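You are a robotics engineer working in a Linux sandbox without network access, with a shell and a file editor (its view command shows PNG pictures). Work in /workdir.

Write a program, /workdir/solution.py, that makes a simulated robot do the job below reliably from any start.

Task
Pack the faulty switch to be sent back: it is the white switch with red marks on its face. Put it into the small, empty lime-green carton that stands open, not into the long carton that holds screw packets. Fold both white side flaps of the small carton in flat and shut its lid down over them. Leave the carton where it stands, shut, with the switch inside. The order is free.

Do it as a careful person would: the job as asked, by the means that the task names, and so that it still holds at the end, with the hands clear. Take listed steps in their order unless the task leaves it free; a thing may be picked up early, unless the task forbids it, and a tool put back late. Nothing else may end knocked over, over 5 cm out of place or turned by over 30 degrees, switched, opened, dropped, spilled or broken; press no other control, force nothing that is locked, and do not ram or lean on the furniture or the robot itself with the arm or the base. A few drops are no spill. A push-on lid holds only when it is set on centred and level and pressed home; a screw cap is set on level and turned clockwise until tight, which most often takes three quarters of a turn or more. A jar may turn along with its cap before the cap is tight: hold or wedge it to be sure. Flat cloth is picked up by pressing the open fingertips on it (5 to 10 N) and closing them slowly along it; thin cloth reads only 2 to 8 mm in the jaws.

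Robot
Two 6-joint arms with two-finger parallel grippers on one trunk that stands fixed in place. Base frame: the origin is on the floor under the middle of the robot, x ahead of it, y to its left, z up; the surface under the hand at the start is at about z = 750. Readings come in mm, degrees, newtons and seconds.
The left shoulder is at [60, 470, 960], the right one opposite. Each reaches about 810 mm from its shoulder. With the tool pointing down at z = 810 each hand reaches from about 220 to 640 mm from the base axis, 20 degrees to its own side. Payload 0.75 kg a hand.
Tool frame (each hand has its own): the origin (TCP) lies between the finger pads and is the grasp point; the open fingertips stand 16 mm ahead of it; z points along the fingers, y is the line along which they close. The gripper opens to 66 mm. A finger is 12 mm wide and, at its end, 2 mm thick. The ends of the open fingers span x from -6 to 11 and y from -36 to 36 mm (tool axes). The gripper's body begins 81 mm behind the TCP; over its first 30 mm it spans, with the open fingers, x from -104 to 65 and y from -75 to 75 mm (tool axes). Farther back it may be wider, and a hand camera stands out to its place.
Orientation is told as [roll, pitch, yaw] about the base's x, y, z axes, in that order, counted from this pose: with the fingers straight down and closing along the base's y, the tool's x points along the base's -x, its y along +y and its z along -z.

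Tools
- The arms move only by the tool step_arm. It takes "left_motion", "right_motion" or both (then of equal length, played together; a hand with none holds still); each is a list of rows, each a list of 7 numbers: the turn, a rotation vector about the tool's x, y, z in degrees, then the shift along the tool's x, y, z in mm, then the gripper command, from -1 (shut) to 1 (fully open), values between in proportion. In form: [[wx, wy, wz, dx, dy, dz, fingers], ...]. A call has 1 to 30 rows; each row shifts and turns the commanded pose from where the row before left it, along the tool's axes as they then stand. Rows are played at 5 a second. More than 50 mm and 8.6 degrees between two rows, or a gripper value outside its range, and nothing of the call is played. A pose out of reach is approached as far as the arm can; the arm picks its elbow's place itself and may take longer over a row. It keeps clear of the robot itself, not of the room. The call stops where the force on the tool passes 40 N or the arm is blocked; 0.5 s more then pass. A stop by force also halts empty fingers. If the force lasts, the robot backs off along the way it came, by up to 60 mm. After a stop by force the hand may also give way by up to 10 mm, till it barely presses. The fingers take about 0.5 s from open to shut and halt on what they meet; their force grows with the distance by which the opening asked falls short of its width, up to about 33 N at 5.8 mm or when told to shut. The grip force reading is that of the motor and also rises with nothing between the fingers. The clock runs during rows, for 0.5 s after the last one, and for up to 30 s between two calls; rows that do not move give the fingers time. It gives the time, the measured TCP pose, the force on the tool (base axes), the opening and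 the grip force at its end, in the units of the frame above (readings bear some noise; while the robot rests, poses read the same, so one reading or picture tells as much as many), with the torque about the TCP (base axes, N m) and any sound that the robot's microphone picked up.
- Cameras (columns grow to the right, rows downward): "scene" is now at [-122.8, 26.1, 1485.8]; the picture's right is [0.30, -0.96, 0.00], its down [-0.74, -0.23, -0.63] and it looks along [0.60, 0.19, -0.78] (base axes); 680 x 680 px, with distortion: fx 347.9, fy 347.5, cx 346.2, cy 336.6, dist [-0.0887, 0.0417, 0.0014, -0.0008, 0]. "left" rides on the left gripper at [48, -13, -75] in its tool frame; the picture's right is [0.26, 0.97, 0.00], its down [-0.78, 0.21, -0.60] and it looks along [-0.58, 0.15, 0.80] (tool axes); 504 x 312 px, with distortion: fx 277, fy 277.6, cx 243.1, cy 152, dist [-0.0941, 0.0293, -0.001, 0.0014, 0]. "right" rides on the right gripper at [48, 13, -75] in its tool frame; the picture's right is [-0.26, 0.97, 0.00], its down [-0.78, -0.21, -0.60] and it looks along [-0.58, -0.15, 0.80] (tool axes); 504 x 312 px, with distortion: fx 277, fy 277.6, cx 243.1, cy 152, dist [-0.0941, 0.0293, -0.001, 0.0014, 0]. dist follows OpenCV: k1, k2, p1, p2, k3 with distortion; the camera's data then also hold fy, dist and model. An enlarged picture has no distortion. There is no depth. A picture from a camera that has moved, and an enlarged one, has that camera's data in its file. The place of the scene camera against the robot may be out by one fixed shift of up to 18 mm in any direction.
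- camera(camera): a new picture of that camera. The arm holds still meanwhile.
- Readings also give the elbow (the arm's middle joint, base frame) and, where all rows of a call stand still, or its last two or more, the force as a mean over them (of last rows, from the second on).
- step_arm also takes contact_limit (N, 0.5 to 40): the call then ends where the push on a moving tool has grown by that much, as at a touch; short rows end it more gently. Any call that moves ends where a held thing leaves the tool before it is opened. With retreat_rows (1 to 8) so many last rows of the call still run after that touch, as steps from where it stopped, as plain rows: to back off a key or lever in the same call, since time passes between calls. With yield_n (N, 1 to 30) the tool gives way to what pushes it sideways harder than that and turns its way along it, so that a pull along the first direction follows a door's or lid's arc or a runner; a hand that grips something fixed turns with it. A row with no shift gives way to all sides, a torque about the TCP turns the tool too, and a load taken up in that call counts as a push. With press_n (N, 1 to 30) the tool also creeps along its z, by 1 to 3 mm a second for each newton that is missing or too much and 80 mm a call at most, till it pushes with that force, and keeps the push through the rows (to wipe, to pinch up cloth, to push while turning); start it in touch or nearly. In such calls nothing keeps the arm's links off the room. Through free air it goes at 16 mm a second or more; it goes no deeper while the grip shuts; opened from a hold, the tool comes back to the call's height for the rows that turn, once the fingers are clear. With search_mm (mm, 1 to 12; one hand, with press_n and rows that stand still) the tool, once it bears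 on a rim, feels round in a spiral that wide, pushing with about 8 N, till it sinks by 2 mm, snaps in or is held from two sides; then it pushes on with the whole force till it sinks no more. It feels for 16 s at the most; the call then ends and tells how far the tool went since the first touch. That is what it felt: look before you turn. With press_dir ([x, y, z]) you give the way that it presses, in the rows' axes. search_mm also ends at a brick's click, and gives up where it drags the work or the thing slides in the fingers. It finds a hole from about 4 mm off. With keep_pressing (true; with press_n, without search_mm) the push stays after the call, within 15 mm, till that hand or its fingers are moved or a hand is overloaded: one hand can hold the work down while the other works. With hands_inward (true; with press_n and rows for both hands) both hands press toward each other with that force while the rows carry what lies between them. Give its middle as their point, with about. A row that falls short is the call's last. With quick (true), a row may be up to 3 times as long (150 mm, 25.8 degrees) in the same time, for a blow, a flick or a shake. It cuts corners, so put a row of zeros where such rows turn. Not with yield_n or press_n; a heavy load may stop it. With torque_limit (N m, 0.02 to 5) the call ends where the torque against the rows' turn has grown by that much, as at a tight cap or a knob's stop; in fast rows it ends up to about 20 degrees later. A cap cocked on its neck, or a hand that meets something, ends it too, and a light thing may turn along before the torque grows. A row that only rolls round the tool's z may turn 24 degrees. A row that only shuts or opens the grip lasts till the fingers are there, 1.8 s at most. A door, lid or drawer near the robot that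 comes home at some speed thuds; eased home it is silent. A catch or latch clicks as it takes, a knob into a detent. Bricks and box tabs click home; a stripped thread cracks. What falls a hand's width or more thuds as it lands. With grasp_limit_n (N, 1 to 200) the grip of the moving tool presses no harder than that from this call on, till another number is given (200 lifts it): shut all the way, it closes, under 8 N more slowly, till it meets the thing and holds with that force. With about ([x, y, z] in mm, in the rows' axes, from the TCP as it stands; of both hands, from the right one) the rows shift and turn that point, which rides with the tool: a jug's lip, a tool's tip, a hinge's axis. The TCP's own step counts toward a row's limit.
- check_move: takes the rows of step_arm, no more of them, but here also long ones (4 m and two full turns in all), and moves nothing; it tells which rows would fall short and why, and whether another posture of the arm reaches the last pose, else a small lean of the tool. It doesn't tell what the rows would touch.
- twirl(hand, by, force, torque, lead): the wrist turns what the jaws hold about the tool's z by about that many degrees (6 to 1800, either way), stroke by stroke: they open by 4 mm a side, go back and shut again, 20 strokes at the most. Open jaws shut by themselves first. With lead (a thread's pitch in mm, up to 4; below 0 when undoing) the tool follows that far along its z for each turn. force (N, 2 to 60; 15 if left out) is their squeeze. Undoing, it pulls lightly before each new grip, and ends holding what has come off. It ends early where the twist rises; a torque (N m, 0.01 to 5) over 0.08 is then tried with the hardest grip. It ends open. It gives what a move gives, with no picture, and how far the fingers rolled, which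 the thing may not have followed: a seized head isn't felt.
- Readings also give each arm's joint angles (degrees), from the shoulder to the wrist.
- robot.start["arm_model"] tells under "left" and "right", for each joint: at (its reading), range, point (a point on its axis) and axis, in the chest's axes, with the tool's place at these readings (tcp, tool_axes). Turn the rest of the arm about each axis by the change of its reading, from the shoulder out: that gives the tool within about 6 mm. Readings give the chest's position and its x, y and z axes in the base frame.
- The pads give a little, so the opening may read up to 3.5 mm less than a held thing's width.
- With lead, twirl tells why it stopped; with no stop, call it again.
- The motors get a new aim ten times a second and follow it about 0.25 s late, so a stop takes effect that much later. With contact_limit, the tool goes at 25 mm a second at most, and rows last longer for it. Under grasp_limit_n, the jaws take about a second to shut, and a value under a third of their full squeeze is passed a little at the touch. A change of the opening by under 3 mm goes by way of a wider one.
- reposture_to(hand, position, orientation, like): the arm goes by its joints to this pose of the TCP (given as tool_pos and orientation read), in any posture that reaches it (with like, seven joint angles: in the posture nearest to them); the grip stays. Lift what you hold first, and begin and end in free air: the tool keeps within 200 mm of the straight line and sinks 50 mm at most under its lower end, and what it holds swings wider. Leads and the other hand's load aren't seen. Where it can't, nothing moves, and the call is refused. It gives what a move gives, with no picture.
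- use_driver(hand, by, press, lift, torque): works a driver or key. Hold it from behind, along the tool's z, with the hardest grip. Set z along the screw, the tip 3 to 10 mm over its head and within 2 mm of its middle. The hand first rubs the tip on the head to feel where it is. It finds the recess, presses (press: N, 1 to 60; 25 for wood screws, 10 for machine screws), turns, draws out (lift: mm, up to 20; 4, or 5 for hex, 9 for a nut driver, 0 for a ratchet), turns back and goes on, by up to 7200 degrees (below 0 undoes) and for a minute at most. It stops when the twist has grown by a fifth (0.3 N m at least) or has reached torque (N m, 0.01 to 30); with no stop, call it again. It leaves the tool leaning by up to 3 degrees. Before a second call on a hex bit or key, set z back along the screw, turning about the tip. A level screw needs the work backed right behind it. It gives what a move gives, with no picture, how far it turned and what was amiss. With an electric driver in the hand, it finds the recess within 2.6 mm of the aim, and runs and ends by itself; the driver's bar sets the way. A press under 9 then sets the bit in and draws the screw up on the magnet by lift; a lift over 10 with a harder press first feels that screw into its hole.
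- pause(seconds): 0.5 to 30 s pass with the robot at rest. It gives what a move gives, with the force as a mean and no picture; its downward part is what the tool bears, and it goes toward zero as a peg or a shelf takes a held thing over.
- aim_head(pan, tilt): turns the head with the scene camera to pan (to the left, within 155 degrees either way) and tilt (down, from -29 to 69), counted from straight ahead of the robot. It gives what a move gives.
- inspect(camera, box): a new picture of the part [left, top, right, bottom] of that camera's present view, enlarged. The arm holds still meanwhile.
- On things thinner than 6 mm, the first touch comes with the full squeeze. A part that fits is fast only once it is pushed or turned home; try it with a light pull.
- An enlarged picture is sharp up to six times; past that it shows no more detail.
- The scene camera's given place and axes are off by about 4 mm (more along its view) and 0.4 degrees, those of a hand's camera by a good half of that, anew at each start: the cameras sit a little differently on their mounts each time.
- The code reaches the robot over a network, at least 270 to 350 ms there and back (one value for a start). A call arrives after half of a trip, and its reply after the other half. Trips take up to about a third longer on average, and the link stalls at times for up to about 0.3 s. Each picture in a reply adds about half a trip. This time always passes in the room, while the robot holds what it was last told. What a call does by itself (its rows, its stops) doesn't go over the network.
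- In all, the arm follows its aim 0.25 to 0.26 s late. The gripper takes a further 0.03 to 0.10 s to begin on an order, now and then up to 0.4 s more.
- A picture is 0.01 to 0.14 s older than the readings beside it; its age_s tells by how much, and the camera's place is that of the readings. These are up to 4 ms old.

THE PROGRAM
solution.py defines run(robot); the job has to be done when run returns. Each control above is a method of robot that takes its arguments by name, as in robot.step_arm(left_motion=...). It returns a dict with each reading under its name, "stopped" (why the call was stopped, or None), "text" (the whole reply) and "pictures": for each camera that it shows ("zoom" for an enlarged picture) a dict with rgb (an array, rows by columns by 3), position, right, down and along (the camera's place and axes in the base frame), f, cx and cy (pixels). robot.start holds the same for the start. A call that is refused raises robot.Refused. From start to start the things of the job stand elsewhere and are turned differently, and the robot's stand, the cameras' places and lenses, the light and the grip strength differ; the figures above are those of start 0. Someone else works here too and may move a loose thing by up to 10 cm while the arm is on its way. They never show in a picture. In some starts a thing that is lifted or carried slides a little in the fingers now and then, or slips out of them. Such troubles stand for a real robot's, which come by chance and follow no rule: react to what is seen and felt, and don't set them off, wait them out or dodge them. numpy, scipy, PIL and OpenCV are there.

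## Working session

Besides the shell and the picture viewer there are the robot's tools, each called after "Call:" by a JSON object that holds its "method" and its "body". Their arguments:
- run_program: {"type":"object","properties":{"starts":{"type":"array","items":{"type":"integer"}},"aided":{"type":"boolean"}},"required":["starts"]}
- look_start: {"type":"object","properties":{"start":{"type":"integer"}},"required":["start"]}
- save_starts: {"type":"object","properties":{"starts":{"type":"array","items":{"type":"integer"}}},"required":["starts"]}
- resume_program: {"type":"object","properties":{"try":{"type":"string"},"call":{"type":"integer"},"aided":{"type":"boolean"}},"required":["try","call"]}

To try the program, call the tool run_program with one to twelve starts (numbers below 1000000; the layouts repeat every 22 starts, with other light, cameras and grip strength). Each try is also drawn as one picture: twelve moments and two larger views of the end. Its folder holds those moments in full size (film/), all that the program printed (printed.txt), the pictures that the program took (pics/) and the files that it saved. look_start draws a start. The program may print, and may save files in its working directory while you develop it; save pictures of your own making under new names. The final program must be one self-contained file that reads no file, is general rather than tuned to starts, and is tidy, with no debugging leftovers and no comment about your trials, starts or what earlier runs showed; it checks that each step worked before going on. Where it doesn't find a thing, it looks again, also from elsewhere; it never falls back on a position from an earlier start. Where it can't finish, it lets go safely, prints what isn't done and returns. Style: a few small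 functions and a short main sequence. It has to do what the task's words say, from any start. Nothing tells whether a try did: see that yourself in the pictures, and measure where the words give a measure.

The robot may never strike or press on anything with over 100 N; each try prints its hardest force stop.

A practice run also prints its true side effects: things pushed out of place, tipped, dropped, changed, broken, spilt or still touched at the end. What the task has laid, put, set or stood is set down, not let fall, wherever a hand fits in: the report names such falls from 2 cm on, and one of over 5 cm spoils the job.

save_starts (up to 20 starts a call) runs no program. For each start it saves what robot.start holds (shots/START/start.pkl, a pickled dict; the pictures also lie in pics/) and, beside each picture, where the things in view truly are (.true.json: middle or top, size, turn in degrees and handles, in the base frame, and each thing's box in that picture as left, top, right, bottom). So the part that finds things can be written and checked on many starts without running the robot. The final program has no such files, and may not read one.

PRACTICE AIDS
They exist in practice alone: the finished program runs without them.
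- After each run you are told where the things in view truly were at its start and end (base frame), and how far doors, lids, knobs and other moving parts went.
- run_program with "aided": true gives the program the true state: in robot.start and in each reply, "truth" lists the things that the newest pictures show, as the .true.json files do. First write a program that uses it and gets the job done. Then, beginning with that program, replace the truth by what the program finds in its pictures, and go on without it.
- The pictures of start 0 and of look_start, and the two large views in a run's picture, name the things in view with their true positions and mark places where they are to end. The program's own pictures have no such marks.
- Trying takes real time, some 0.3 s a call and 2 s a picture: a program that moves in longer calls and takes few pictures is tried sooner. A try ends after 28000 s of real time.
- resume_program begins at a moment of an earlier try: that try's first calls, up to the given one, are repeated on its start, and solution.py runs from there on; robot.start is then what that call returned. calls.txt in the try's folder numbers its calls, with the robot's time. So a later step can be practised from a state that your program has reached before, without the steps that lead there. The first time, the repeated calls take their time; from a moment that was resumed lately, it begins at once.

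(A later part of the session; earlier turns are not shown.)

View /workdir/pics/m0.png

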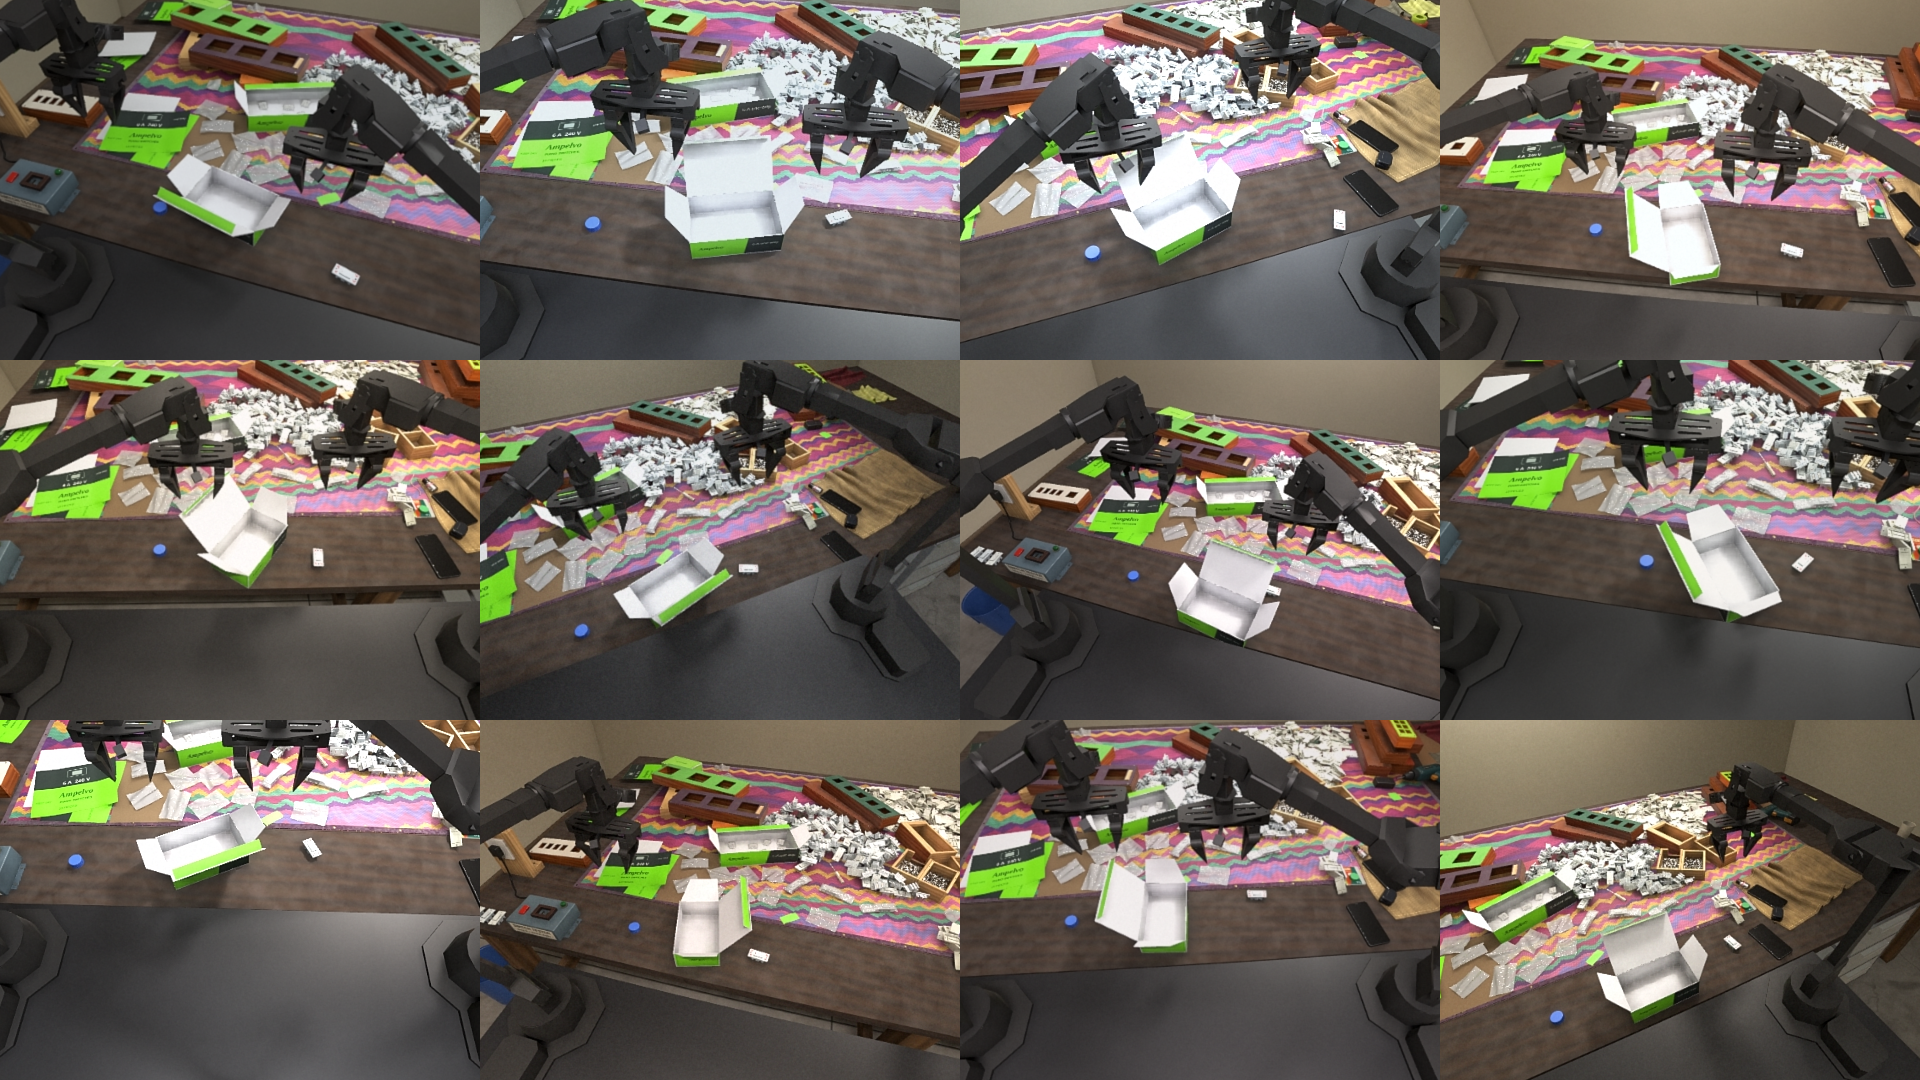

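View /workdir/pics/m1.png

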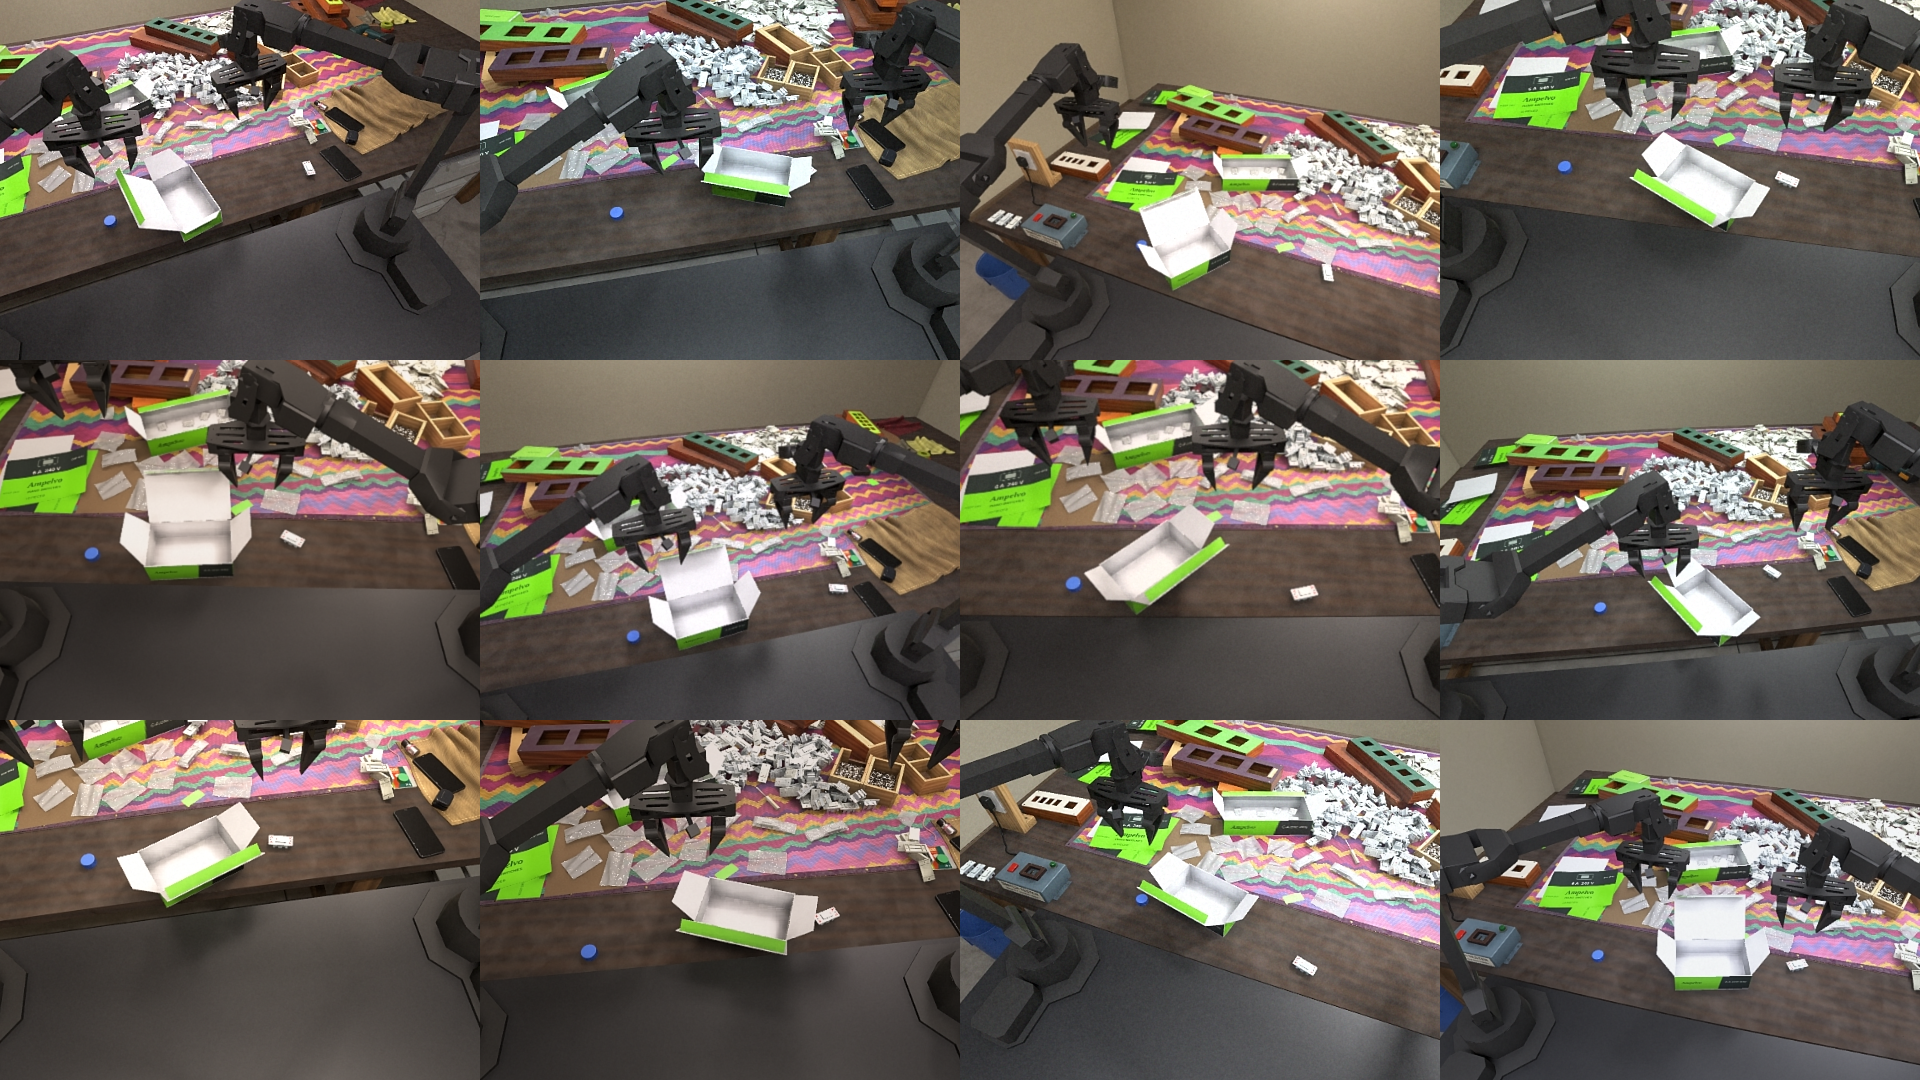

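```bash
cd /workdir; cat > solution.py <<'E'
import numpy as np
def run(robot):
    s=robot.start
    for k in s: 
        if k not in('pictures','text','arm_model'): print(k,s[k] if k!='truth' else type(s[k]))
    print(s.get('truth'))
    t=s['truth']
    print(dir(robot))
    def box(name):
        tt=t['things'] if isinstance(t,dict) and 'things' in t else t
        return [x for x in tt if x['name']==name][0]
    p=s['pictures']['scene']
    def proj(X):
        d=np.array(X)-p['position']; return p['cx']+p['f']*d@p['right']/(d@p['along']),p['cy']+p['f']*d@p['down']/(d@p['along'])
    u,v=proj(box('small lime carton')['centre'])
    r=robot.inspect(camera='scene',box=[int(u-85),int(v-100),int(u+85),int(v+70)])
    print(r['text']); print({k:(v if k!='rgb' else v.shape) for k,v in r['pictures']['zoom'].items()})
    u,v=proj(box('red-crossed returned switch')['centre'])
    r=robot.inspect(camera='scene',box=[int(u-55),int(v-55),int(u+55),int(v+55)])
    r=robot.step_arm(left_motion=[[0,0,0,0,0,0,-1]]*3)
    print(r['text'], r['pictures'].keys())
    r=robot.check_move(left_motion=[[0,0,0,0,0,100,-1]]*3)
    print(r)
E
```

```text
(no output)
```

Call:
{"method": "run_program", "body": {"starts": [1,3,0], "aided": true}}

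```text
start 1: the program ran to its end; ended at 3 s after 4 calls; force stops 0; side effects: none; picture: runs/003_start1/film.png
truly, at the start (base frame, mm): red-crossed returned switch middle [438.0, -184.0, 758.0], turned -64.0 degrees; small lime carton middle [375.0, 59.0, 782.0], turned -76.0 degrees; small lime carton left flap middle [353.0, 177.0, 838.0], turned to 130.0 degrees (shut 0.0, open 175.0); small lime carton right flap middle [410.0, -56.0, 838.0], turned to 130.0 degrees (shut 0.0, open 175.0); small lime carton lid middle [478.0, 84.0, 870.0], turned to 130.2 degrees (shut 0.0, open 170.0); piano switch rocker middle [438.0, -184.0, 769.0], turned to 0.0 degrees (shut 0.0, open 10.0); clear wrapper middle [534.0, -125.0, 754.0], its own corners [[563.0, -182.0, 752.0], [580.0, -83.0, 752.0], [510.0, -67.0, 755.0], [485.0, -163.0, 752.0]], 98% lying open; green card scrap middle [510.0, -16.0, 753.0], its own corners [[481.0, 0.0, 753.0], [516.0, -48.0, 753.0], [539.0, -32.0, 752.0], [504.0, 16.0, 754.0]], 100% lying open; blue bottle cap middle [345.0, 389.0, 758.0], turned -90.0 degrees; clear wrapper middle [554.0, 167.0, 755.0], its own corners [[495.0, 186.0, 753.0], [565.0, 104.0, 753.0], [614.0, 150.0, 755.0], [546.0, 228.0, 757.0]], 98% lying open; clear wrapper middle [549.0, 264.0, 756.0], its own corners [[491.0, 238.0, 756.0], [597.0, 223.0, 753.0], [607.0, 289.0, 760.0], [502.0, 307.0, 753.0]], 100% lying open; piano switch rocker middle [667.0, -146.0, 771.0], turned to 0.0 degrees (shut 0.0, open 10.0); wrapped screw packet middle [616.0, -276.0, 757.0], its own corners [[634.0, -291.0, 757.0], [625.0, -254.0, 756.0], [597.0, -261.0, 757.0], [607.0, -298.0, 757.0]], 100% lying open; wrapped screw packet middle [649.0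, -195.0, 757.0], its own corners [[643.0, -172.0, 756.0], [628.0, -208.0, 756.0], [655.0, -219.0, 757.0], [668.0, -183.0, 757.0]], 100% lying open; clear switch sleeve middle [660.0, -164.0, 761.0], its own corners [[660.0, -102.0, 762.0], [620.0, -215.0, 759.0], [658.0, -229.0, 759.0], [700.0, -116.0, 762.0]], 84% lying open; wrapped piano switch middle [667.0, -146.0, 761.0], turned -110.0 degrees
truly, at the end (base frame, mm): red-crossed returned switch middle [438.0, -184.0, 758.0], turned -64.0 degrees; small lime carton middle [375.0, 59.0, 782.0], turned -76.0 degrees; small lime carton left flap middle [353.0, 177.0, 838.0], turned to 130.0 degrees (shut 0.0, open 175.0); small lime carton right flap middle [410.0, -56.0, 838.0], turned to 130.0 degrees (shut 0.0, open 175.0); small lime carton lid middle [478.0, 84.0, 870.0], turned to 130.2 degrees (shut 0.0, open 170.0); piano switch rocker middle [438.0, -184.0, 769.0], turned to 0.0 degrees (shut 0.0, open 10.0); clear wrapper middle [534.0, -125.0, 754.0], its own corners [[563.0, -182.0, 752.0], [580.0, -83.0, 752.0], [510.0, -67.0, 755.0], [485.0, -163.0, 752.0]], 98% lying open; green card scrap middle [510.0, -16.0, 753.0], its own corners [[481.0, 0.0, 753.0], [516.0, -48.0, 753.0], [539.0, -32.0, 752.0], [504.0, 16.0, 754.0]], 100% lying open; blue bottle cap middle [345.0, 389.0, 758.0], turned -90.0 degrees; clear wrapper middle [554.0, 167.0, 755.0], its own corners [[495.0, 186.0, 753.0], [565.0, 104.0, 753.0], [614.0, 150.0, 755.0], [546.0, 228.0, 757.0]], 98% lying open; clear wrapper middle [549.0, 264.0, 756.0], its own corners [[491.0, 238.0, 756.0], [597.0, 223.0, 753.0], [607.0, 289.0, 760.0], [502.0, 307.0, 753.0]], 100% lying open; packed screw middle [645.0, -193.0, 755.0], turned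 -105.0 degrees; piano switch rocker middle [667.0, -146.0, 771.0], turned to 0.0 degrees (shut 0.0, open 10.0); wrapped screw packet middle [616.0, -276.0, 757.0], its own corners [[634.0, -291.0, 757.0], [625.0, -254.0, 756.0], [597.0, -261.0, 757.0], [607.0, -298.0, 757.0]], 100% lying open; wrapped screw packet middle [649.0, -195.0, 757.0], its own corners [[643.0, -172.0, 756.0], [628.0, -208.0, 756.0], [655.0, -219.0, 757.0], [668.0, -183.0, 757.0]], 100% lying open; clear switch sleeve middle [660.0, -164.0, 761.0], its own corners [[660.0, -102.0, 762.0], [620.0, -215.0, 759.0], [658.0, -229.0, 759.0], [700.0, -116.0, 762.0]], 84% lying open
truly, parts that move: small lime carton left flap turns from 0 (shut) to 175 (open) degrees: 130 at the start, 130 to 130 on the way, 130 at the end; small lime carton right flap turns from 0 (shut) to 175 (open) degrees: 130 at the start, 130 to 130 on the way, 130 at the end; small lime carton lid turns from 0 (shut) to 170 (open) degrees: 130.2 at the start, 130.2 to 130.2 on the way, 130.2 at the end; piano switch rocker turns from 0 (shut) to 10 (open) degrees: 0 at the start, 0 to 0 on the way, 0 at the end; piano switch rocker turns from 0 (shut) to 10 (open) degrees: 0 at the start, 0 to 0 on the way, 0 at the end
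3.0, 752.0], [510.0, -67.0, 755.0], [485.0, -163.0, 752.0]], 'lies_open': 0.98}, {'name': 'green card scrap', 'centre': [510.0, -16.0, 753.0], 'corners': [[539.0, -32.0, 752.0], [504.0, 16.0, 754.0], [481.0, 0.0, 753.0], [516.0, -48.0, 753.0]], 'top_z': 755.0, 'own_corners': [[481.0, 0.0, 753.0], [516.0, -48.0, 753.0], [539.0, -32.0, 752.0], [504.0, 16.0, 754.0]], 'lies_open': 1.0}, {'name': 'blue bottle cap', 'centre': [345.0, 389.0, 758.0], 'size': [35.0, 34.0, 16.0], 'yaw': -90.0, 'tilt': 0, 'foot_top_z': [750.0, 766.0]}, {'name': 'clear wrapper', 'centre': [554.0, 167.0, 755.0], 'corners': [[614.0, 150.0, 755.0], [546.0, 228.0, 757.0], [495.0, 186.0, 753.0], [565.0, 104.0, 753.0]], 'top_z': 764.0, 'own_corners': [[495.0, 186.0, 753.0], [565.0, 104.0, 753.0], [614.0, 150.0, 755.0], [546.0, 228.0, 757.0]], 'lies_open': 0.98}, {'name': 'clear wrapper', 'centre': [549.0, 264.0, 756.0], 'corners': [[607.0, 289.0, 760.0], [502.0, 307.0, 753.0], [491.0, 238.0, 756.0], [597.0, 223.0, 753.0]], 'top_z': 764.0, 'own_corners': [[491.0, 238.0, 756.0], [597.0, 223.0, 753.0], [607.0, 289.0, 760.0], [502.0, 307.0, 753.0]], 'lies_open': 1.0}, {'name': 'packed screw', 'centre': [645.0, -193.0, 755.0], 'size': [18.0, 6.0, 5.0], 'yaw': -105.0, 'tilt': 7, 'foot_top_z': [751.0, 758.0]}, {'name': 'piano switch rocker', 'centre': [667.0, -146.0, 771.0], 'handles': [[664.0, -153.0, 773.0]], 'moves': 'turns', 'axis': [0.94, -0.34, 0.0], 'pivot': [667.0, -146.0, 769.0], 'now': 0.0, 'shut_open': [0.0, 10.0]}, {'name': 'wrapped screw packet', 'centre': [616.0, -276.0, 757.0], 'corners': [[634.0, -291.0, 757.0], [625.0, -254.0, 756.0], [597.0, -261.0, 757.0], [607.0, -298.0, 757.0]], 'top_z': 761.0, 'own_corners': [[634.0, -291.0, 757.0], [625.0, -254.0, 756.0], [597.0, -261.0, 757.0], [607.0, -298.0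, 757.0]], 'lies_open': 1.0}, {'name': 'wrapped screw packet', 'centre': [649.0, -195.0, 757.0], 'corners': [[668.0, -183.0, 757.0], [643.0, -172.0, 756.0], [628.0, -208.0, 756.0], [655.0, -219.0, 757.0]], 'top_z': 761.0, 'own_corners': [[643.0, -172.0, 756.0], [628.0, -208.0, 756.0], [655.0, -219.0, 757.0], [668.0, -183.0, 757.0]], 'lies_open': 1.0}, {'name': 'clear switch sleeve', 'centre': [660.0, -164.0, 761.0], 'corners': [[700.0, -116.0, 762.0], [660.0, -102.0, 762.0], [620.0, -215.0, 759.0], [658.0, -229.0, 759.0]], 'top_z': 774.0, 'own_corners': [[660.0, -102.0, 762.0], [620.0, -215.0, 759.0], [658.0, -229.0, 759.0], [700.0, -116.0, 762.0]], 'lies_open': 0.84}], 'pictures': {}}

start 3: the program ran to its end; ended at 3 s after 4 calls; force stops 0; side effects: none; picture: runs/003_start3/film.png
truly, at the start (base frame, mm): red-crossed returned switch middle [371.0, -246.0, 758.0], turned -106.0 degrees; small lime carton middle [363.0, 37.0, 782.0], turned 15.0 degrees; small lime carton left flap middle [245.0, 12.0, 838.0], turned to 130.0 degrees (shut 0.0, open 175.0); small lime carton right flap middle [477.0, 75.0, 838.0], turned to 130.0 degrees (shut 0.0, open 175.0); small lime carton lid middle [335.0, 140.0, 870.0], turned to 130.2 degrees (shut 0.0, open 170.0); blue bottle cap middle [395.0, 301.0, 758.0], turned -90.0 degrees; piano switch rocker middle [371.0, -246.0, 769.0], turned to 0.0 degrees (shut 0.0, open 10.0); clear wrapper middle [604.0, 216.0, 755.0], its own corners [[545.0, 236.0, 753.0], [615.0, 154.0, 753.0], [664.0, 200.0, 755.0], [596.0, 277.0, 757.0]], 98% lying open; clear wrapper middle [599.0, 314.0, 756.0], its own corners [[541.0, 288.0, 756.0], [647.0, 273.0, 753.0], [657.0, 339.0, 760.0], [552.0,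 357.0, 753.0]], 100% lying open; green card scrap middle [560.0, 34.0, 753.0], its own corners [[531.0, 50.0, 753.0], [566.0, 1.0, 753.0], [589.0, 18.0, 752.0], [554.0, 66.0, 754.0]], 100% lying open; clear wrapper middle [648.0, 111.0, 755.0], its own corners [[602.0, 86.0, 752.0], [676.0, 68.0, 764.0], [695.0, 132.0, 752.0], [617.0, 155.0, 754.0]], 95% lying open; clear wrapper middle [633.0, 410.0, 757.0], its own corners [[579.0, 425.0, 755.0], [633.0, 355.0, 755.0], [688.0, 395.0, 762.0], [635.0, 465.0, 758.0]], 100% lying open; clear wrapper middle [584.0, -75.0, 754.0], its own corners [[613.0, -132.0, 752.0], [630.0, -33.0, 752.0], [560.0, -17.0, 755.0], [535.0, -114.0, 752.0]], 98% lying open
truly, at the end (base frame, mm): red-crossed returned switch middle [371.0, -246.0, 758.0], turned -106.0 degrees; small lime carton middle [363.0, 37.0, 782.0], turned 15.0 degrees; small lime carton left flap middle [245.0, 12.0, 838.0], turned to 130.0 degrees (shut 0.0, open 175.0); small lime carton right flap middle [477.0, 75.0, 838.0], turned to 130.0 degrees (shut 0.0, open 175.0); small lime carton lid middle [335.0, 140.0, 870.0], turned to 130.2 degrees (shut 0.0, open 170.0); blue bottle cap middle [395.0, 301.0, 758.0], turned -90.0 degrees; piano switch rocker middle [371.0, -246.0, 769.0], turned to 0.0 degrees (shut 0.0, open 10.0); clear wrapper middle [604.0, 216.0, 755.0], its own corners [[545.0, 236.0, 753.0], [615.0, 154.0, 753.0], [664.0, 200.0, 755.0], [596.0, 277.0, 757.0]], 98% lying open; clear wrapper middle [599.0, 314.0, 756.0], its own corners [[541.0, 288.0, 756.0], [647.0, 273.0, 753.0], [657.0, 339.0, 760.0], [552.0, 357.0, 753.0]], 100% lying open; green card scrap middle [560.0, 34.0, 753.0], its own corners [[531.0, 50.0, 753.0], [566.0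, 1.0, 753.0], [589.0, 18.0, 752.0], [554.0, 66.0, 754.0]], 100% lying open; clear wrapper middle [648.0, 111.0, 755.0], its own corners [[602.0, 86.0, 752.0], [676.0, 68.0, 764.0], [695.0, 132.0, 752.0], [617.0, 155.0, 754.0]], 95% lying open; clear wrapper middle [633.0, 410.0, 757.0], its own corners [[579.0, 425.0, 755.0], [633.0, 355.0, 755.0], [688.0, 395.0, 762.0], [635.0, 465.0, 758.0]], 100% lying open; clear wrapper middle [584.0, -75.0, 754.0], its own corners [[613.0, -132.0, 752.0], [630.0, -33.0, 752.0], [560.0, -17.0, 755.0], [535.0, -114.0, 752.0]], 98% lying open
truly, parts that move: small lime carton left flap turns from 0 (shut) to 175 (open) degrees: 130 at the start, 130 to 130 on the way, 130 at the end; small lime carton right flap turns from 0 (shut) to 175 (open) degrees: 130 at the start, 130 to 130 on the way, 130 at the end; small lime carton lid turns from 0 (shut) to 170 (open) degrees: 130.2 at the start, 130.2 to 130.2 on the way, 130.2 at the end; piano switch rocker turns from 0 (shut) to 10 (open) degrees: 0 at the start, 0 to 0 on the way, 0 at the end
 813.0], 'now': 130.0, 'shut_open': [0.0, 175.0]}, {'name': 'small lime carton lid', 'centre': [335.0, 140.0, 870.0], 'handles': [[325.0, 175.0, 911.0]], 'moves': 'turns', 'axis': [-0.96, -0.26, 0.0], 'pivot': [347.0, 97.0, 816.0], 'now': 130.2, 'shut_open': [0.0, 170.0]}, {'name': 'blue bottle cap', 'centre': [395.0, 301.0, 758.0], 'size': [35.0, 34.0, 16.0], 'yaw': -90.0, 'tilt': 0, 'foot_top_z': [750.0, 766.0]}, {'name': 'piano switch rocker', 'centre': [371.0, -246.0, 769.0], 'handles': [[369.0, -254.0, 771.0]], 'moves': 'turns', 'axis': [0.96, -0.28, 0.0], 'pivot': [371.0, -246.0, 767.0], 'now': 0.0, 'shut_open': [0.0, 10.0]}, {'name': 'clear wrapper', 'centre': [604.0, 216.0, 755.0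], 'corners': [[664.0, 200.0, 755.0], [596.0, 277.0, 757.0], [545.0, 236.0, 753.0], [615.0, 154.0, 753.0]], 'top_z': 764.0, 'own_corners': [[545.0, 236.0, 753.0], [615.0, 154.0, 753.0], [664.0, 200.0, 755.0], [596.0, 277.0, 757.0]], 'lies_open': 0.98}, {'name': 'clear wrapper', 'centre': [599.0, 314.0, 756.0], 'corners': [[657.0, 339.0, 760.0], [552.0, 357.0, 753.0], [541.0, 288.0, 756.0], [647.0, 273.0, 753.0]], 'top_z': 764.0, 'own_corners': [[541.0, 288.0, 756.0], [647.0, 273.0, 753.0], [657.0, 339.0, 760.0], [552.0, 357.0, 753.0]], 'lies_open': 1.0}, {'name': 'green card scrap', 'centre': [560.0, 34.0, 753.0], 'corners': [[589.0, 18.0, 752.0], [554.0, 66.0, 754.0], [531.0, 50.0, 753.0], [566.0, 1.0, 753.0]], 'top_z': 755.0, 'own_corners': [[531.0, 50.0, 753.0], [566.0, 1.0, 753.0], [589.0, 18.0, 752.0], [554.0, 66.0, 754.0]], 'lies_open': 1.0}, {'name': 'clear wrapper', 'centre': [648.0, 111.0, 755.0], 'corners': [[695.0, 132.0, 752.0], [617.0, 155.0, 754.0], [602.0, 86.0, 752.0], [676.0, 68.0, 764.0]], 'top_z': 766.0, 'own_corners': [[602.0, 86.0, 752.0], [676.0, 68.0, 764.0], [695.0, 132.0, 752.0], [617.0, 155.0, 754.0]], 'lies_open': 0.95}, {'name': 'clear wrapper', 'centre': [633.0, 410.0, 757.0], 'corners': [[688.0, 395.0, 762.0], [635.0, 465.0, 758.0], [579.0, 425.0, 755.0], [633.0, 355.0, 755.0]], 'top_z': 762.0, 'own_corners': [[579.0, 425.0, 755.0], [633.0, 355.0, 755.0], [688.0, 395.0, 762.0], [635.0, 465.0, 758.0]], 'lies_open': 1.0}, {'name': 'clear wrapper', 'centre': [584.0, -75.0, 754.0], 'corners': [[630.0, -33.0, 752.0], [560.0, -17.0, 755.0], [535.0, -114.0, 752.0], [613.0, -132.0, 752.0]], 'top_z': 766.0, 'own_corners': [[613.0, -132.0, 752.0], [630.0, -33.0, 752.0], [560.0, -17.0, 755.0], [535.0, -114.0, 752.0]], 'lies_open': 0.98}], 'pictures': {}}

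start 0: the program ran to its end; ended at 3 s after 4 calls; force stops 0; side effects: none; picture: runs/003_start0/film.png
truly, at the start (base frame, mm): red-crossed returned switch middle [292.0, -86.0, 758.0], turned 73.0 degrees; small lime carton middle [394.0, 218.0, 784.0], turned 76.0 degrees; small lime carton left flap middle [358.0, 103.0, 839.0], turned to 130.2 degrees (shut 0.0, open 175.0); small lime carton right flap middle [415.0, 337.0, 839.0], turned to 130.0 degrees (shut 0.0, open 175.0); small lime carton lid middle [289.0, 244.0, 869.0], turned to 130.4 degrees (shut 0.0, open 170.0); piano switch rocker middle [292.0, -86.0, 769.0], turned to 0.0 degrees (shut 0.0, open 10.0); blue bottle cap middle [345.0, 399.0, 758.0], turned -90.0 degrees; green card scrap middle [510.0, -16.0, 753.0], its own corners [[481.0, 0.0, 753.0], [516.0, -49.0, 753.0], [539.0, -32.0, 752.0], [504.0, 16.0, 754.0]], 100% lying open; clear wrapper middle [534.0, -125.0, 754.0], its own corners [[563.0, -182.0, 752.0], [580.0, -83.0, 752.0], [510.0, -67.0, 755.0], [485.0, -164.0, 752.0]], 98% lying open; clear wrapper middle [554.0, 166.0, 755.0], its own corners [[495.0, 186.0, 753.0], [565.0, 104.0, 753.0], [614.0, 150.0, 755.0], [546.0, 227.0, 757.0]], 98% lying open; clear wrapper middle [598.0, 61.0, 755.0], its own corners [[552.0, 36.0, 752.0], [626.0, 18.0, 764.0], [645.0, 82.0, 752.0], [567.0, 105.0, 754.0]], 95% lying open; clear wrapper middle [583.0, 360.0, 757.0], its own corners [[529.0, 375.0, 755.0], [583.0, 305.0, 755.0], [638.0, 345.0, 762.0], [585.0, 415.0, 758.0]], 100% lying open; clear wrapper middle [549.0, 264.0, 756.0], its own corners [[491.0, 238.0, 756.0], [597.0, 223.0, 753.0], [607.0, 289.0, 760.0], [502.0, 307.0, 753.0]],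 100% lying open
truly, at the end (base frame, mm): red-crossed returned switch middle [292.0, -86.0, 758.0], turned 73.0 degrees; small lime carton middle [394.0, 218.0, 784.0], turned 76.0 degrees; small lime carton left flap middle [358.0, 103.0, 839.0], turned to 130.2 degrees (shut 0.0, open 175.0); small lime carton right flap middle [415.0, 337.0, 839.0], turned to 130.0 degrees (shut 0.0, open 175.0); small lime carton lid middle [289.0, 244.0, 869.0], turned to 130.4 degrees (shut 0.0, open 170.0); piano switch rocker middle [292.0, -86.0, 769.0], turned to 0.0 degrees (shut 0.0, open 10.0); blue bottle cap middle [345.0, 399.0, 758.0], turned -90.0 degrees; green card scrap middle [510.0, -16.0, 753.0], its own corners [[481.0, 0.0, 753.0], [516.0, -49.0, 753.0], [539.0, -32.0, 752.0], [504.0, 16.0, 754.0]], 100% lying open; clear wrapper middle [534.0, -125.0, 754.0], its own corners [[563.0, -182.0, 752.0], [580.0, -83.0, 752.0], [510.0, -67.0, 755.0], [485.0, -164.0, 752.0]], 98% lying open; clear wrapper middle [554.0, 166.0, 755.0], its own corners [[495.0, 186.0, 753.0], [565.0, 104.0, 753.0], [614.0, 150.0, 755.0], [546.0, 227.0, 757.0]], 98% lying open; clear wrapper middle [598.0, 61.0, 755.0], its own corners [[552.0, 36.0, 752.0], [626.0, 18.0, 764.0], [645.0, 82.0, 752.0], [567.0, 105.0, 754.0]], 95% lying open; clear wrapper middle [583.0, 360.0, 757.0], its own corners [[529.0, 375.0, 755.0], [583.0, 305.0, 755.0], [638.0, 345.0, 762.0], [585.0, 415.0, 758.0]], 100% lying open; clear wrapper middle [549.0, 264.0, 756.0], its own corners [[491.0, 238.0, 756.0], [597.0, 223.0, 753.0], [607.0, 289.0, 760.0], [502.0, 307.0, 753.0]], 100% lying open
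truly, parts that move: small lime carton left flap turns from 0 (shut) to 175 (open) degrees: 130.2 at the start, 130.2 to 130.2 on the way, 130.2 at the end; small lime carton right flap turns from 0 (shut) to 175 (open) degrees: 130 at the start, 130 to 130 on the way, 130 at the end; small lime carton lid turns from 0 (shut) to 170 (open) degrees: 130.4 at the start, 130.4 to 130.4 on the way, 130.4 at the end; piano switch rocker turns from 0 (shut) to 10 (open) degrees: 0 at the start, 0 to 0 on the way, 0 at the end
814.0], 'now': 130.0, 'shut_open': [0.0, 175.0]}, {'name': 'small lime carton lid', 'centre': [289.0, 244.0, 869.0], 'handles': [[252.0, 253.0, 910.0]], 'moves': 'turns', 'axis': [-0.24, -0.97, 0.0], 'pivot': [332.0, 233.0, 816.0], 'now': 130.4, 'shut_open': [0.0, 170.0]}, {'name': 'piano switch rocker', 'centre': [292.0, -86.0, 769.0], 'handles': [[294.0, -78.0, 771.0]], 'moves': 'turns', 'axis': [-0.96, 0.29, 0.0], 'pivot': [292.0, -86.0, 767.0], 'now': 0.0, 'shut_open': [0.0, 10.0]}, {'name': 'blue bottle cap', 'centre': [345.0, 399.0, 758.0], 'size': [35.0, 34.0, 16.0], 'yaw': -90.0, 'tilt': 0, 'foot_top_z': [750.0, 766.0]}, {'name': 'green card scrap', 'centre': [510.0, -16.0, 753.0], 'corners': [[539.0, -32.0, 752.0], [504.0, 16.0, 754.0], [481.0, 0.0, 753.0], [516.0, -49.0, 753.0]], 'top_z': 755.0, 'own_corners': [[481.0, 0.0, 753.0], [516.0, -49.0, 753.0], [539.0, -32.0, 752.0], [504.0, 16.0, 754.0]], 'lies_open': 1.0}, {'name': 'clear wrapper', 'centre': [534.0, -125.0, 754.0], 'corners': [[580.0, -83.0, 752.0], [510.0, -67.0, 755.0], [485.0, -164.0, 752.0], [563.0, -182.0, 752.0]], 'top_z': 766.0, 'own_corners': [[563.0, -182.0, 752.0], [580.0, -83.0, 752.0], [510.0, -67.0, 755.0], [485.0, -164.0, 752.0]], 'lies_open': 0.98}, {'name': 'clear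 wrapper', 'centre': [554.0, 166.0, 755.0], 'corners': [[614.0, 150.0, 755.0], [546.0, 227.0, 757.0], [495.0, 186.0, 753.0], [565.0, 104.0, 753.0]], 'top_z': 764.0, 'own_corners': [[495.0, 186.0, 753.0], [565.0, 104.0, 753.0], [614.0, 150.0, 755.0], [546.0, 227.0, 757.0]], 'lies_open': 0.98}, {'name': 'clear wrapper', 'centre': [598.0, 61.0, 755.0], 'corners': [[645.0, 82.0, 752.0], [567.0, 105.0, 754.0], [552.0, 36.0, 752.0], [626.0, 18.0, 764.0]], 'top_z': 766.0, 'own_corners': [[552.0, 36.0, 752.0], [626.0, 18.0, 764.0], [645.0, 82.0, 752.0], [567.0, 105.0, 754.0]], 'lies_open': 0.95}, {'name': 'clear wrapper', 'centre': [583.0, 360.0, 757.0], 'corners': [[638.0, 345.0, 762.0], [585.0, 415.0, 758.0], [529.0, 375.0, 755.0], [583.0, 305.0, 755.0]], 'top_z': 762.0, 'own_corners': [[529.0, 375.0, 755.0], [583.0, 305.0, 755.0], [638.0, 345.0, 762.0], [585.0, 415.0, 758.0]], 'lies_open': 1.0}, {'name': 'clear wrapper', 'centre': [549.0, 264.0, 756.0], 'corners': [[607.0, 289.0, 760.0], [502.0, 307.0, 753.0], [491.0, 238.0, 756.0], [597.0, 223.0, 753.0]], 'top_z': 764.0, 'own_corners': [[491.0, 238.0, 756.0], [597.0, 223.0, 753.0], [607.0, 289.0, 760.0], [502.0, 307.0, 753.0]], 'lies_open': 1.0}], 'pictures': {}}
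```

```bash
cd /workdir; ls runs/003_start1 runs/003_start1/pics; cut -c1-700 runs/003_start1/printed.txt | tail -n +18; cat runs/003_start1/calls.txt; python3 -c "
from PIL import Image
import glob
W=Image.new('RGB',(3*660,1000))
for i,s in enumerate([1,3,0]):
    f=sorted(glob.glob(f'runs/003_start{s}/pics/*zoom*.png')); print(f,[Image.open(x).size for x in f])
    W.paste(Image.open(f[0]).resize((660,660)),(i*660,0))
    W.paste(Image.open(f[1]).crop((0,170,680,510)),(i*660,660))
W.save('pics/a.png')"
```

```text
runs/003_start1:
calls.txt
film
film.png
pics
printed.txt
solution.py

runs/003_start1/pics:
000_left.json
000_left.png
000_right.json
000_right.png
000_scene.json
000_scene.png
001_zoom.json
001_zoom.png
002_zoom.json
002_zoom.png
right_elbow [153.1, -350.1, 1226.0]
chest position [0.1, 0.1, 959.9]
chest axes [[1.0, 0.0, 0.0], [0.0, 1.0, 0.0], [0.0, 0.0, 1.0]]
head pan, tilt [7.4, 51.3]
truth <class 'list'>
[{'name': 'red-crossed returned switch', 'centre': [438.0, -184.0, 758.0], 'size': [58.0, 27.0, 17.0], 'yaw': -64.0, 'tilt': 0, 'foot_top_z': [750.0, 767.0]}, {'name': 'small lime carton', 'centre': [375.0, 59.0, 782.0], 'size': [200.0, 125.0, 65.0], 'yaw': -76.0, 'tilt': 0, 'foot_top_z': [750.0, 815.0]}, {'name': 'small lime carton left flap', 'centre': [353.0, 177.0, 838.0], 'handles': [[352.0, 201.0, 866.0]], 'moves': 'turns', 'axis': [-0.97, -0.24, 0.0], 'pivot': [351.0, 155.0, 813.0], 'now': 130.0, 'shut_open': [0.0, 175.0]}, {'name': 'small lime carton right flap', 'centre': [410.0, -56.0, 838.0], 'handles': [[421.0, -77.0, 866.0]], 'moves': 'turns', 'axis': [0.97, 0.24, 0.0], 'pivot':
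['Refused', '__class__', '__delattr__', '__dict__', '__dir__', '__doc__', '__eq__', '__firstlineno__', '__format__', '__ge__', '__getattr__', '__getattribute__', '__getstate__', '__gt__', '__hash__', '__init__', '__init_subclass__', '__le__', '__lt__', '__module__', '__ne__', '__new__', '__reduce__', '__reduce_ex__', '__repr__', '__setattr__', '__sizeof__', '__static_attributes__', '__str__', '__subclasshook__', '__weakref__', '_answer', '_n', 'start']
3.95 times; it has an f, cx and cy of its own
{'position': array([-119.9,   11.2, 1485.4]), 'right': array([ 0.128 , -0.9918,  0.    ]), 'down': array([-0.7738, -0.0998, -0.6255]), 'along': array([ 0.6203,  0.08  , -0.7803]), 'f': 1465.4, 'cx': 312.2, 'cy': 310.5, 'age_s': 0.128, 'rgb': (680, 680, 3)}
time: 2.8
left_tool_pos: [305.4, 180.1, 1068.5]
left_orientation: [0.5, 0.3, 0.0]
left_ft_force: [-2.2, 1.2, -0.8]
left_mean force: [-1.29, 1.01, -1.26]
left_wrist_torque: [0.02, -0.06, 0.02]
left_finger_gap: 0.0
left_finger_force: 25.7
left_joint angles: [49.8, 4.4, 0.0, 83.0, 0.0, 93.3, 49.7]
left_elbow: [112.9, 407.1, 1254.8]
right_tool_pos: [334.4, -114.8, 1034.0]
right_orientation: [-0.6, 0.4, 0.1]
right_ft_force: [3.6, 4.7, 3.2]
right_mean force: [3.36, 4.68, 3.33]
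right_wrist_torque: [-0.32, 0.24, 0.0]
right_finger_gap: 66.1
right_finger_force: 0.1
right_joint angles: [52.3, 18.5, 0.0, 70.0, 0.0, 92.3, 52.2]
right_elbow: [153.1, -350.1, 1226.0]
left joints allow a turn about the tool's z of: [220.0, -120.0]
chest position: [0.1, 0.1, 959.9]
chest axes: [[1.0, 0.0, 0.0], [0.0, 1.0, 0.0], [0.0, 0.0, 1.0]]
head pan, tilt: [7.4, 51.3] dict_keys([])
{'stopped': None, 'text': 'every row is in reach', 'every row is in reach': '', 'truth': [{'name': 'red-crossed returned switch', 'centre': [438.0, -184.0, 758.0], 'size': [58.0, 27.0, 17.0], 'yaw': -64.0, 'tilt': 0, 'foot_top_z': [750.0, 767.0]}, {'name': 'small lime carton', 'centre': [375.0, 59.0, 782.0], 'size': [200.0, 125.0, 65.0], 'yaw': -76.0, 'tilt': 0, 'foot_top_z': [750.0, 815.0]}, {'name': 'small lime carton left flap', 'centre': [353.0, 177.0, 838.0], 'handles': [[352.0, 201.0, 866.0]], 'moves': 'turns', 'axis': [-0.97, -0.24, 0.0], 'pivot': [351.0, 155.0, 813.0], 'now': 130.0, 'shut_open': [0.0, 175.0]}, {'name': 'small lime carton right flap', 'centre': [410.0, -56.0, 838.0], 
1 0.3 s inspect
2 0.8 s inspect
3 2.8 s step_arm
4 3.2 s check_move
['runs/003_start1/pics/001_zoom.png', 'runs/003_start1/pics/002_zoom.png'] [(680, 680), (680, 680)]
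['runs/003_start3/pics/001_zoom.png', 'runs/003_start3/pics/002_zoom.png'] [(680, 680), (680, 680)]
['runs/003_start0/pics/001_zoom.png', 'runs/003_start0/pics/002_zoom.png'] [(680, 680), (680, 680)]
```

View /workdir/pics/a.png

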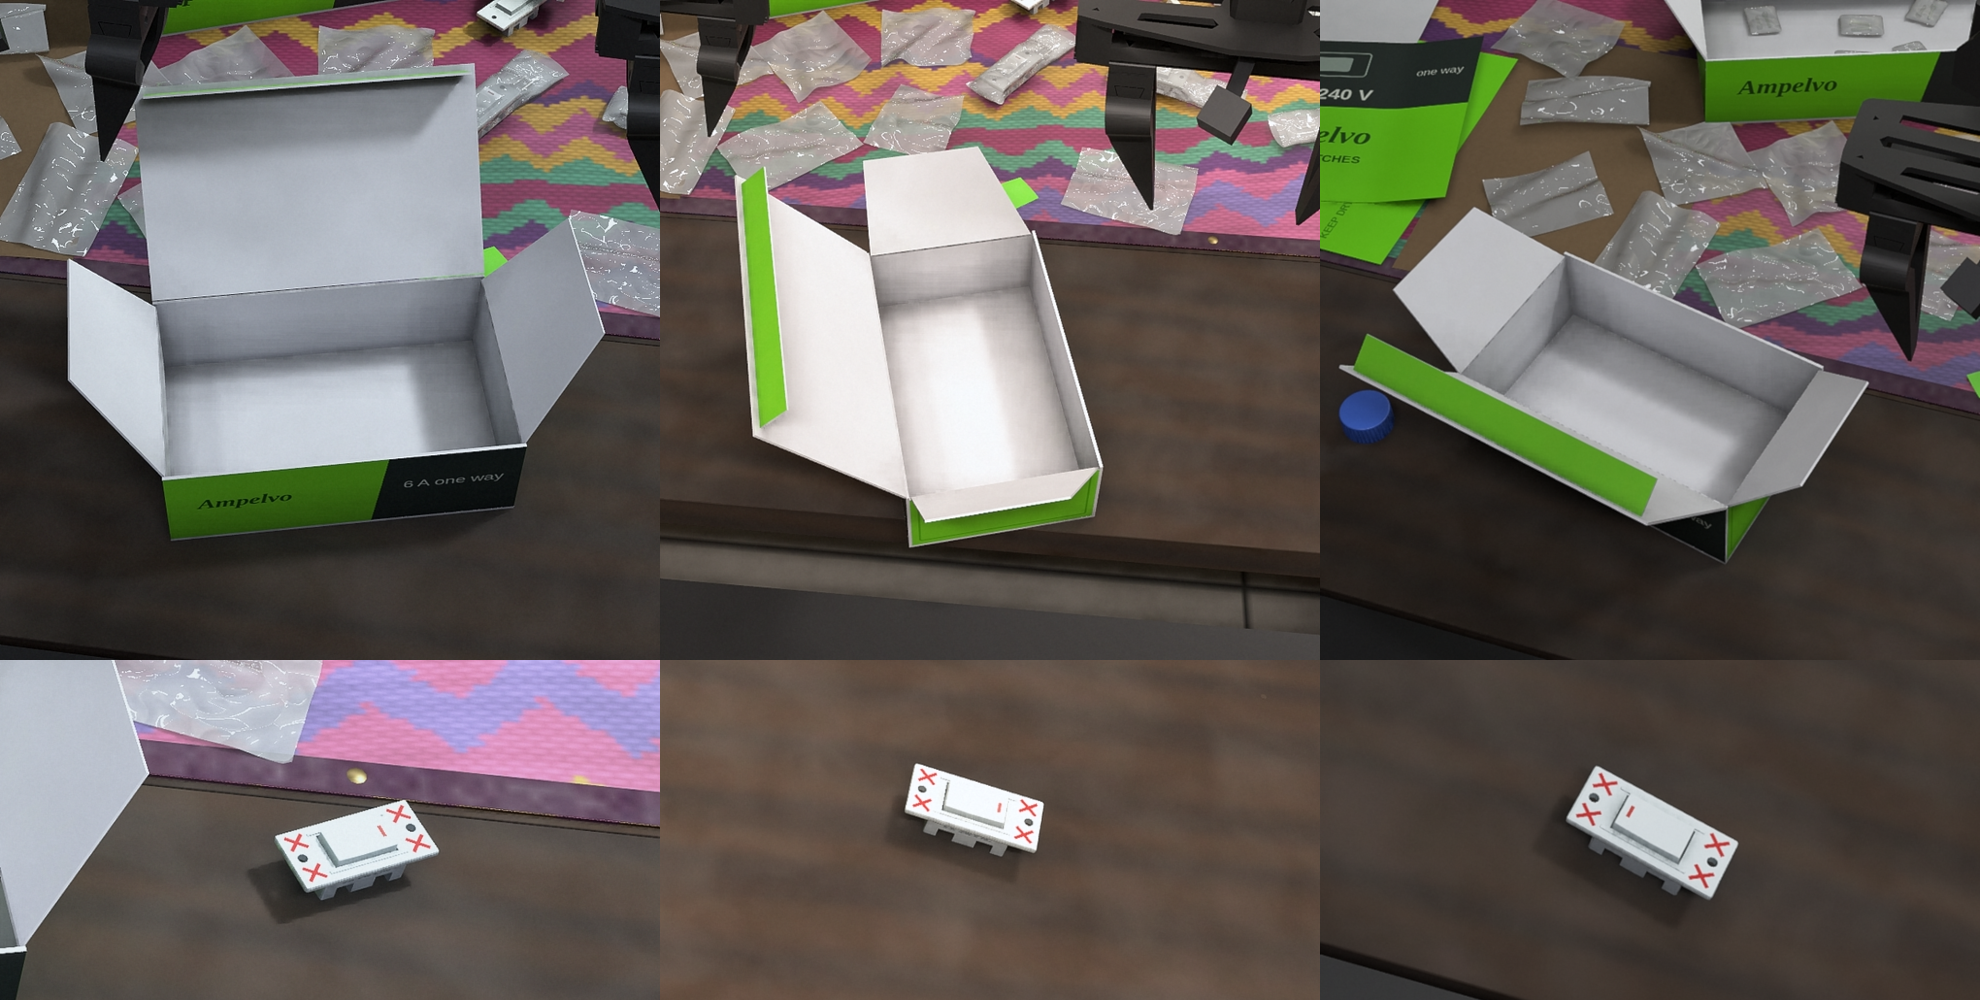

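```bash
cd /workdir; mkdir -p exp; cat > exp/lib0.py <<'E'
import numpy as np, cv2
from scipy.spatial.transform import Rotation as Rot
np.set_printoptions(precision=1,suppress=True,linewidth=200)
DOWN=np.diag([-1.,1.,-1.])
LOG=open('log.txt','w')
def log(*a):
    print(*a,file=LOG,flush=True)
def pose(r,h):
    return np.array(r[h+'_tool_pos'],float), Rot.from_euler('xyz',r[h+'_orientation'],degrees=True).as_matrix()@DOWN
def Rz(a): return Rot.from_euler('z',a,degrees=True).as_matrix()
def thing(r,name):
    l=[x for x in r['truth'] if x['name']==name]
    return l[0] if l else {}
def state(r):
    c=thing(r,'small lime carton')
    return (c.get('centre'),c.get('yaw'),c.get('tilt'),[thing(r,'small lime carton '+n).get('now') for n in('left flap','right flap','lid')])
class Arm:
    def __init__(s,robot,h):
        s.robot=robot;s.h=h;s.r=robot.start;s.p,s.R=pose(s.r,h);s.g=s.r[h+'_finger_gap']/33-1
        s.g=min(1,max(-1,s.g))
    def go(s,pts,step=30,turn=7,g=None,hold=0,tag='',**kw):
        if g is not None: s.g=g
        rows=[]
        for p,R in pts:
            p=np.array(p,float)
            w=Rot.from_matrix(s.R.T@R).as_rotvec(degrees=True)
            n=int(max(1,np.ceil(np.linalg.norm(p-s.p)/step),np.ceil(np.linalg.norm(w)/turn)))
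            d=(p-s.p)/n
            for i in range(n):
                rows.append([*(w/n),*(s.R.T@d),s.g])
                s.R=s.R@Rot.from_rotvec(w/n,degrees=True).as_matrix()
            s.p=p
        rows+=[[0]*6+[s.g]]*hold
        for i in range(0,len(rows),30):
            s.r=s.robot.step_arm(**{s.h+'_motion':[[float(x) for x in r] for r in rows[i:i+30]]},**kw)
        p,R=pose(s.r,s.h)
        log(tag,s.h,'t',s.r['time'],'cmd',s.p,'err',p-s.p,Rot.from_matrix(R@s.R.T).as_rotvec(degrees=True),'F',s.r[s.h+'_ft_force'],'gap',s.r[s.h+'_finger_gap'],s.r['stopped'],state(s.r), [l for l in s.r['text'].split('\n') if 'sound' in l or 'hear' in l])
        return s.r
def carton(r):
    c=thing(r,'small lime carton'); o=np.array([*c['centre'][:2],750.]); R=Rz(c['yaw'])
    return lambda x,y,z: o+R@np.array([x,y,z]), R
def zoom(robot,X,half=85):
    p=robot.start['pictures']['scene'] if 'scene' in robot.start['pictures'] else robot.camera(camera='scene')['pictures']['scene']
    d=np.array(X)-p['position']; u,v=p['cx']+p['f']*d@p['right']/(d@p['along']),p['cy']+p['f']*d@p['down']/(d@p['along'])
    return robot.inspect(camera='scene',box=[int(u-half),int(v-half),int(u+half),int(v+half)])
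E
cat > exp/e1.py <<'E'
def run(robot):
    W,C=carton(robot.start)
    L=Arm(robot,'left')
    R=Rz(-76+90)@DOWN
    L.go([(W(-190,0,230),R)],g=-1,tag='over')
    L.go([],hold=2); L.go([],hold=2)
    L.go([(W(-160,0,90+16),R)],tag='down')
    L.go([],hold=2)
    for x,z in [(-140,90),(-120,95),(-100,100),(-80,100),(-65,95),(-55,85),(-50,75),(-50,65),(-50,58)]:
        L.go([(W(x,0,z+16),R)],step=10,tag=f'{x} {z}')
    zoom(robot,W(0,0,80))
    L.go([(W(-50,0,200),R)],step=20,tag='up')
    for i in range(3):
        log(state(robot.pause(seconds=2)))
    zoom(robot,W(0,0,80))
    log(L.r['text'])
E
cat exp/lib0.py exp/e1.py > solution.py
```

```text
(no output)
```

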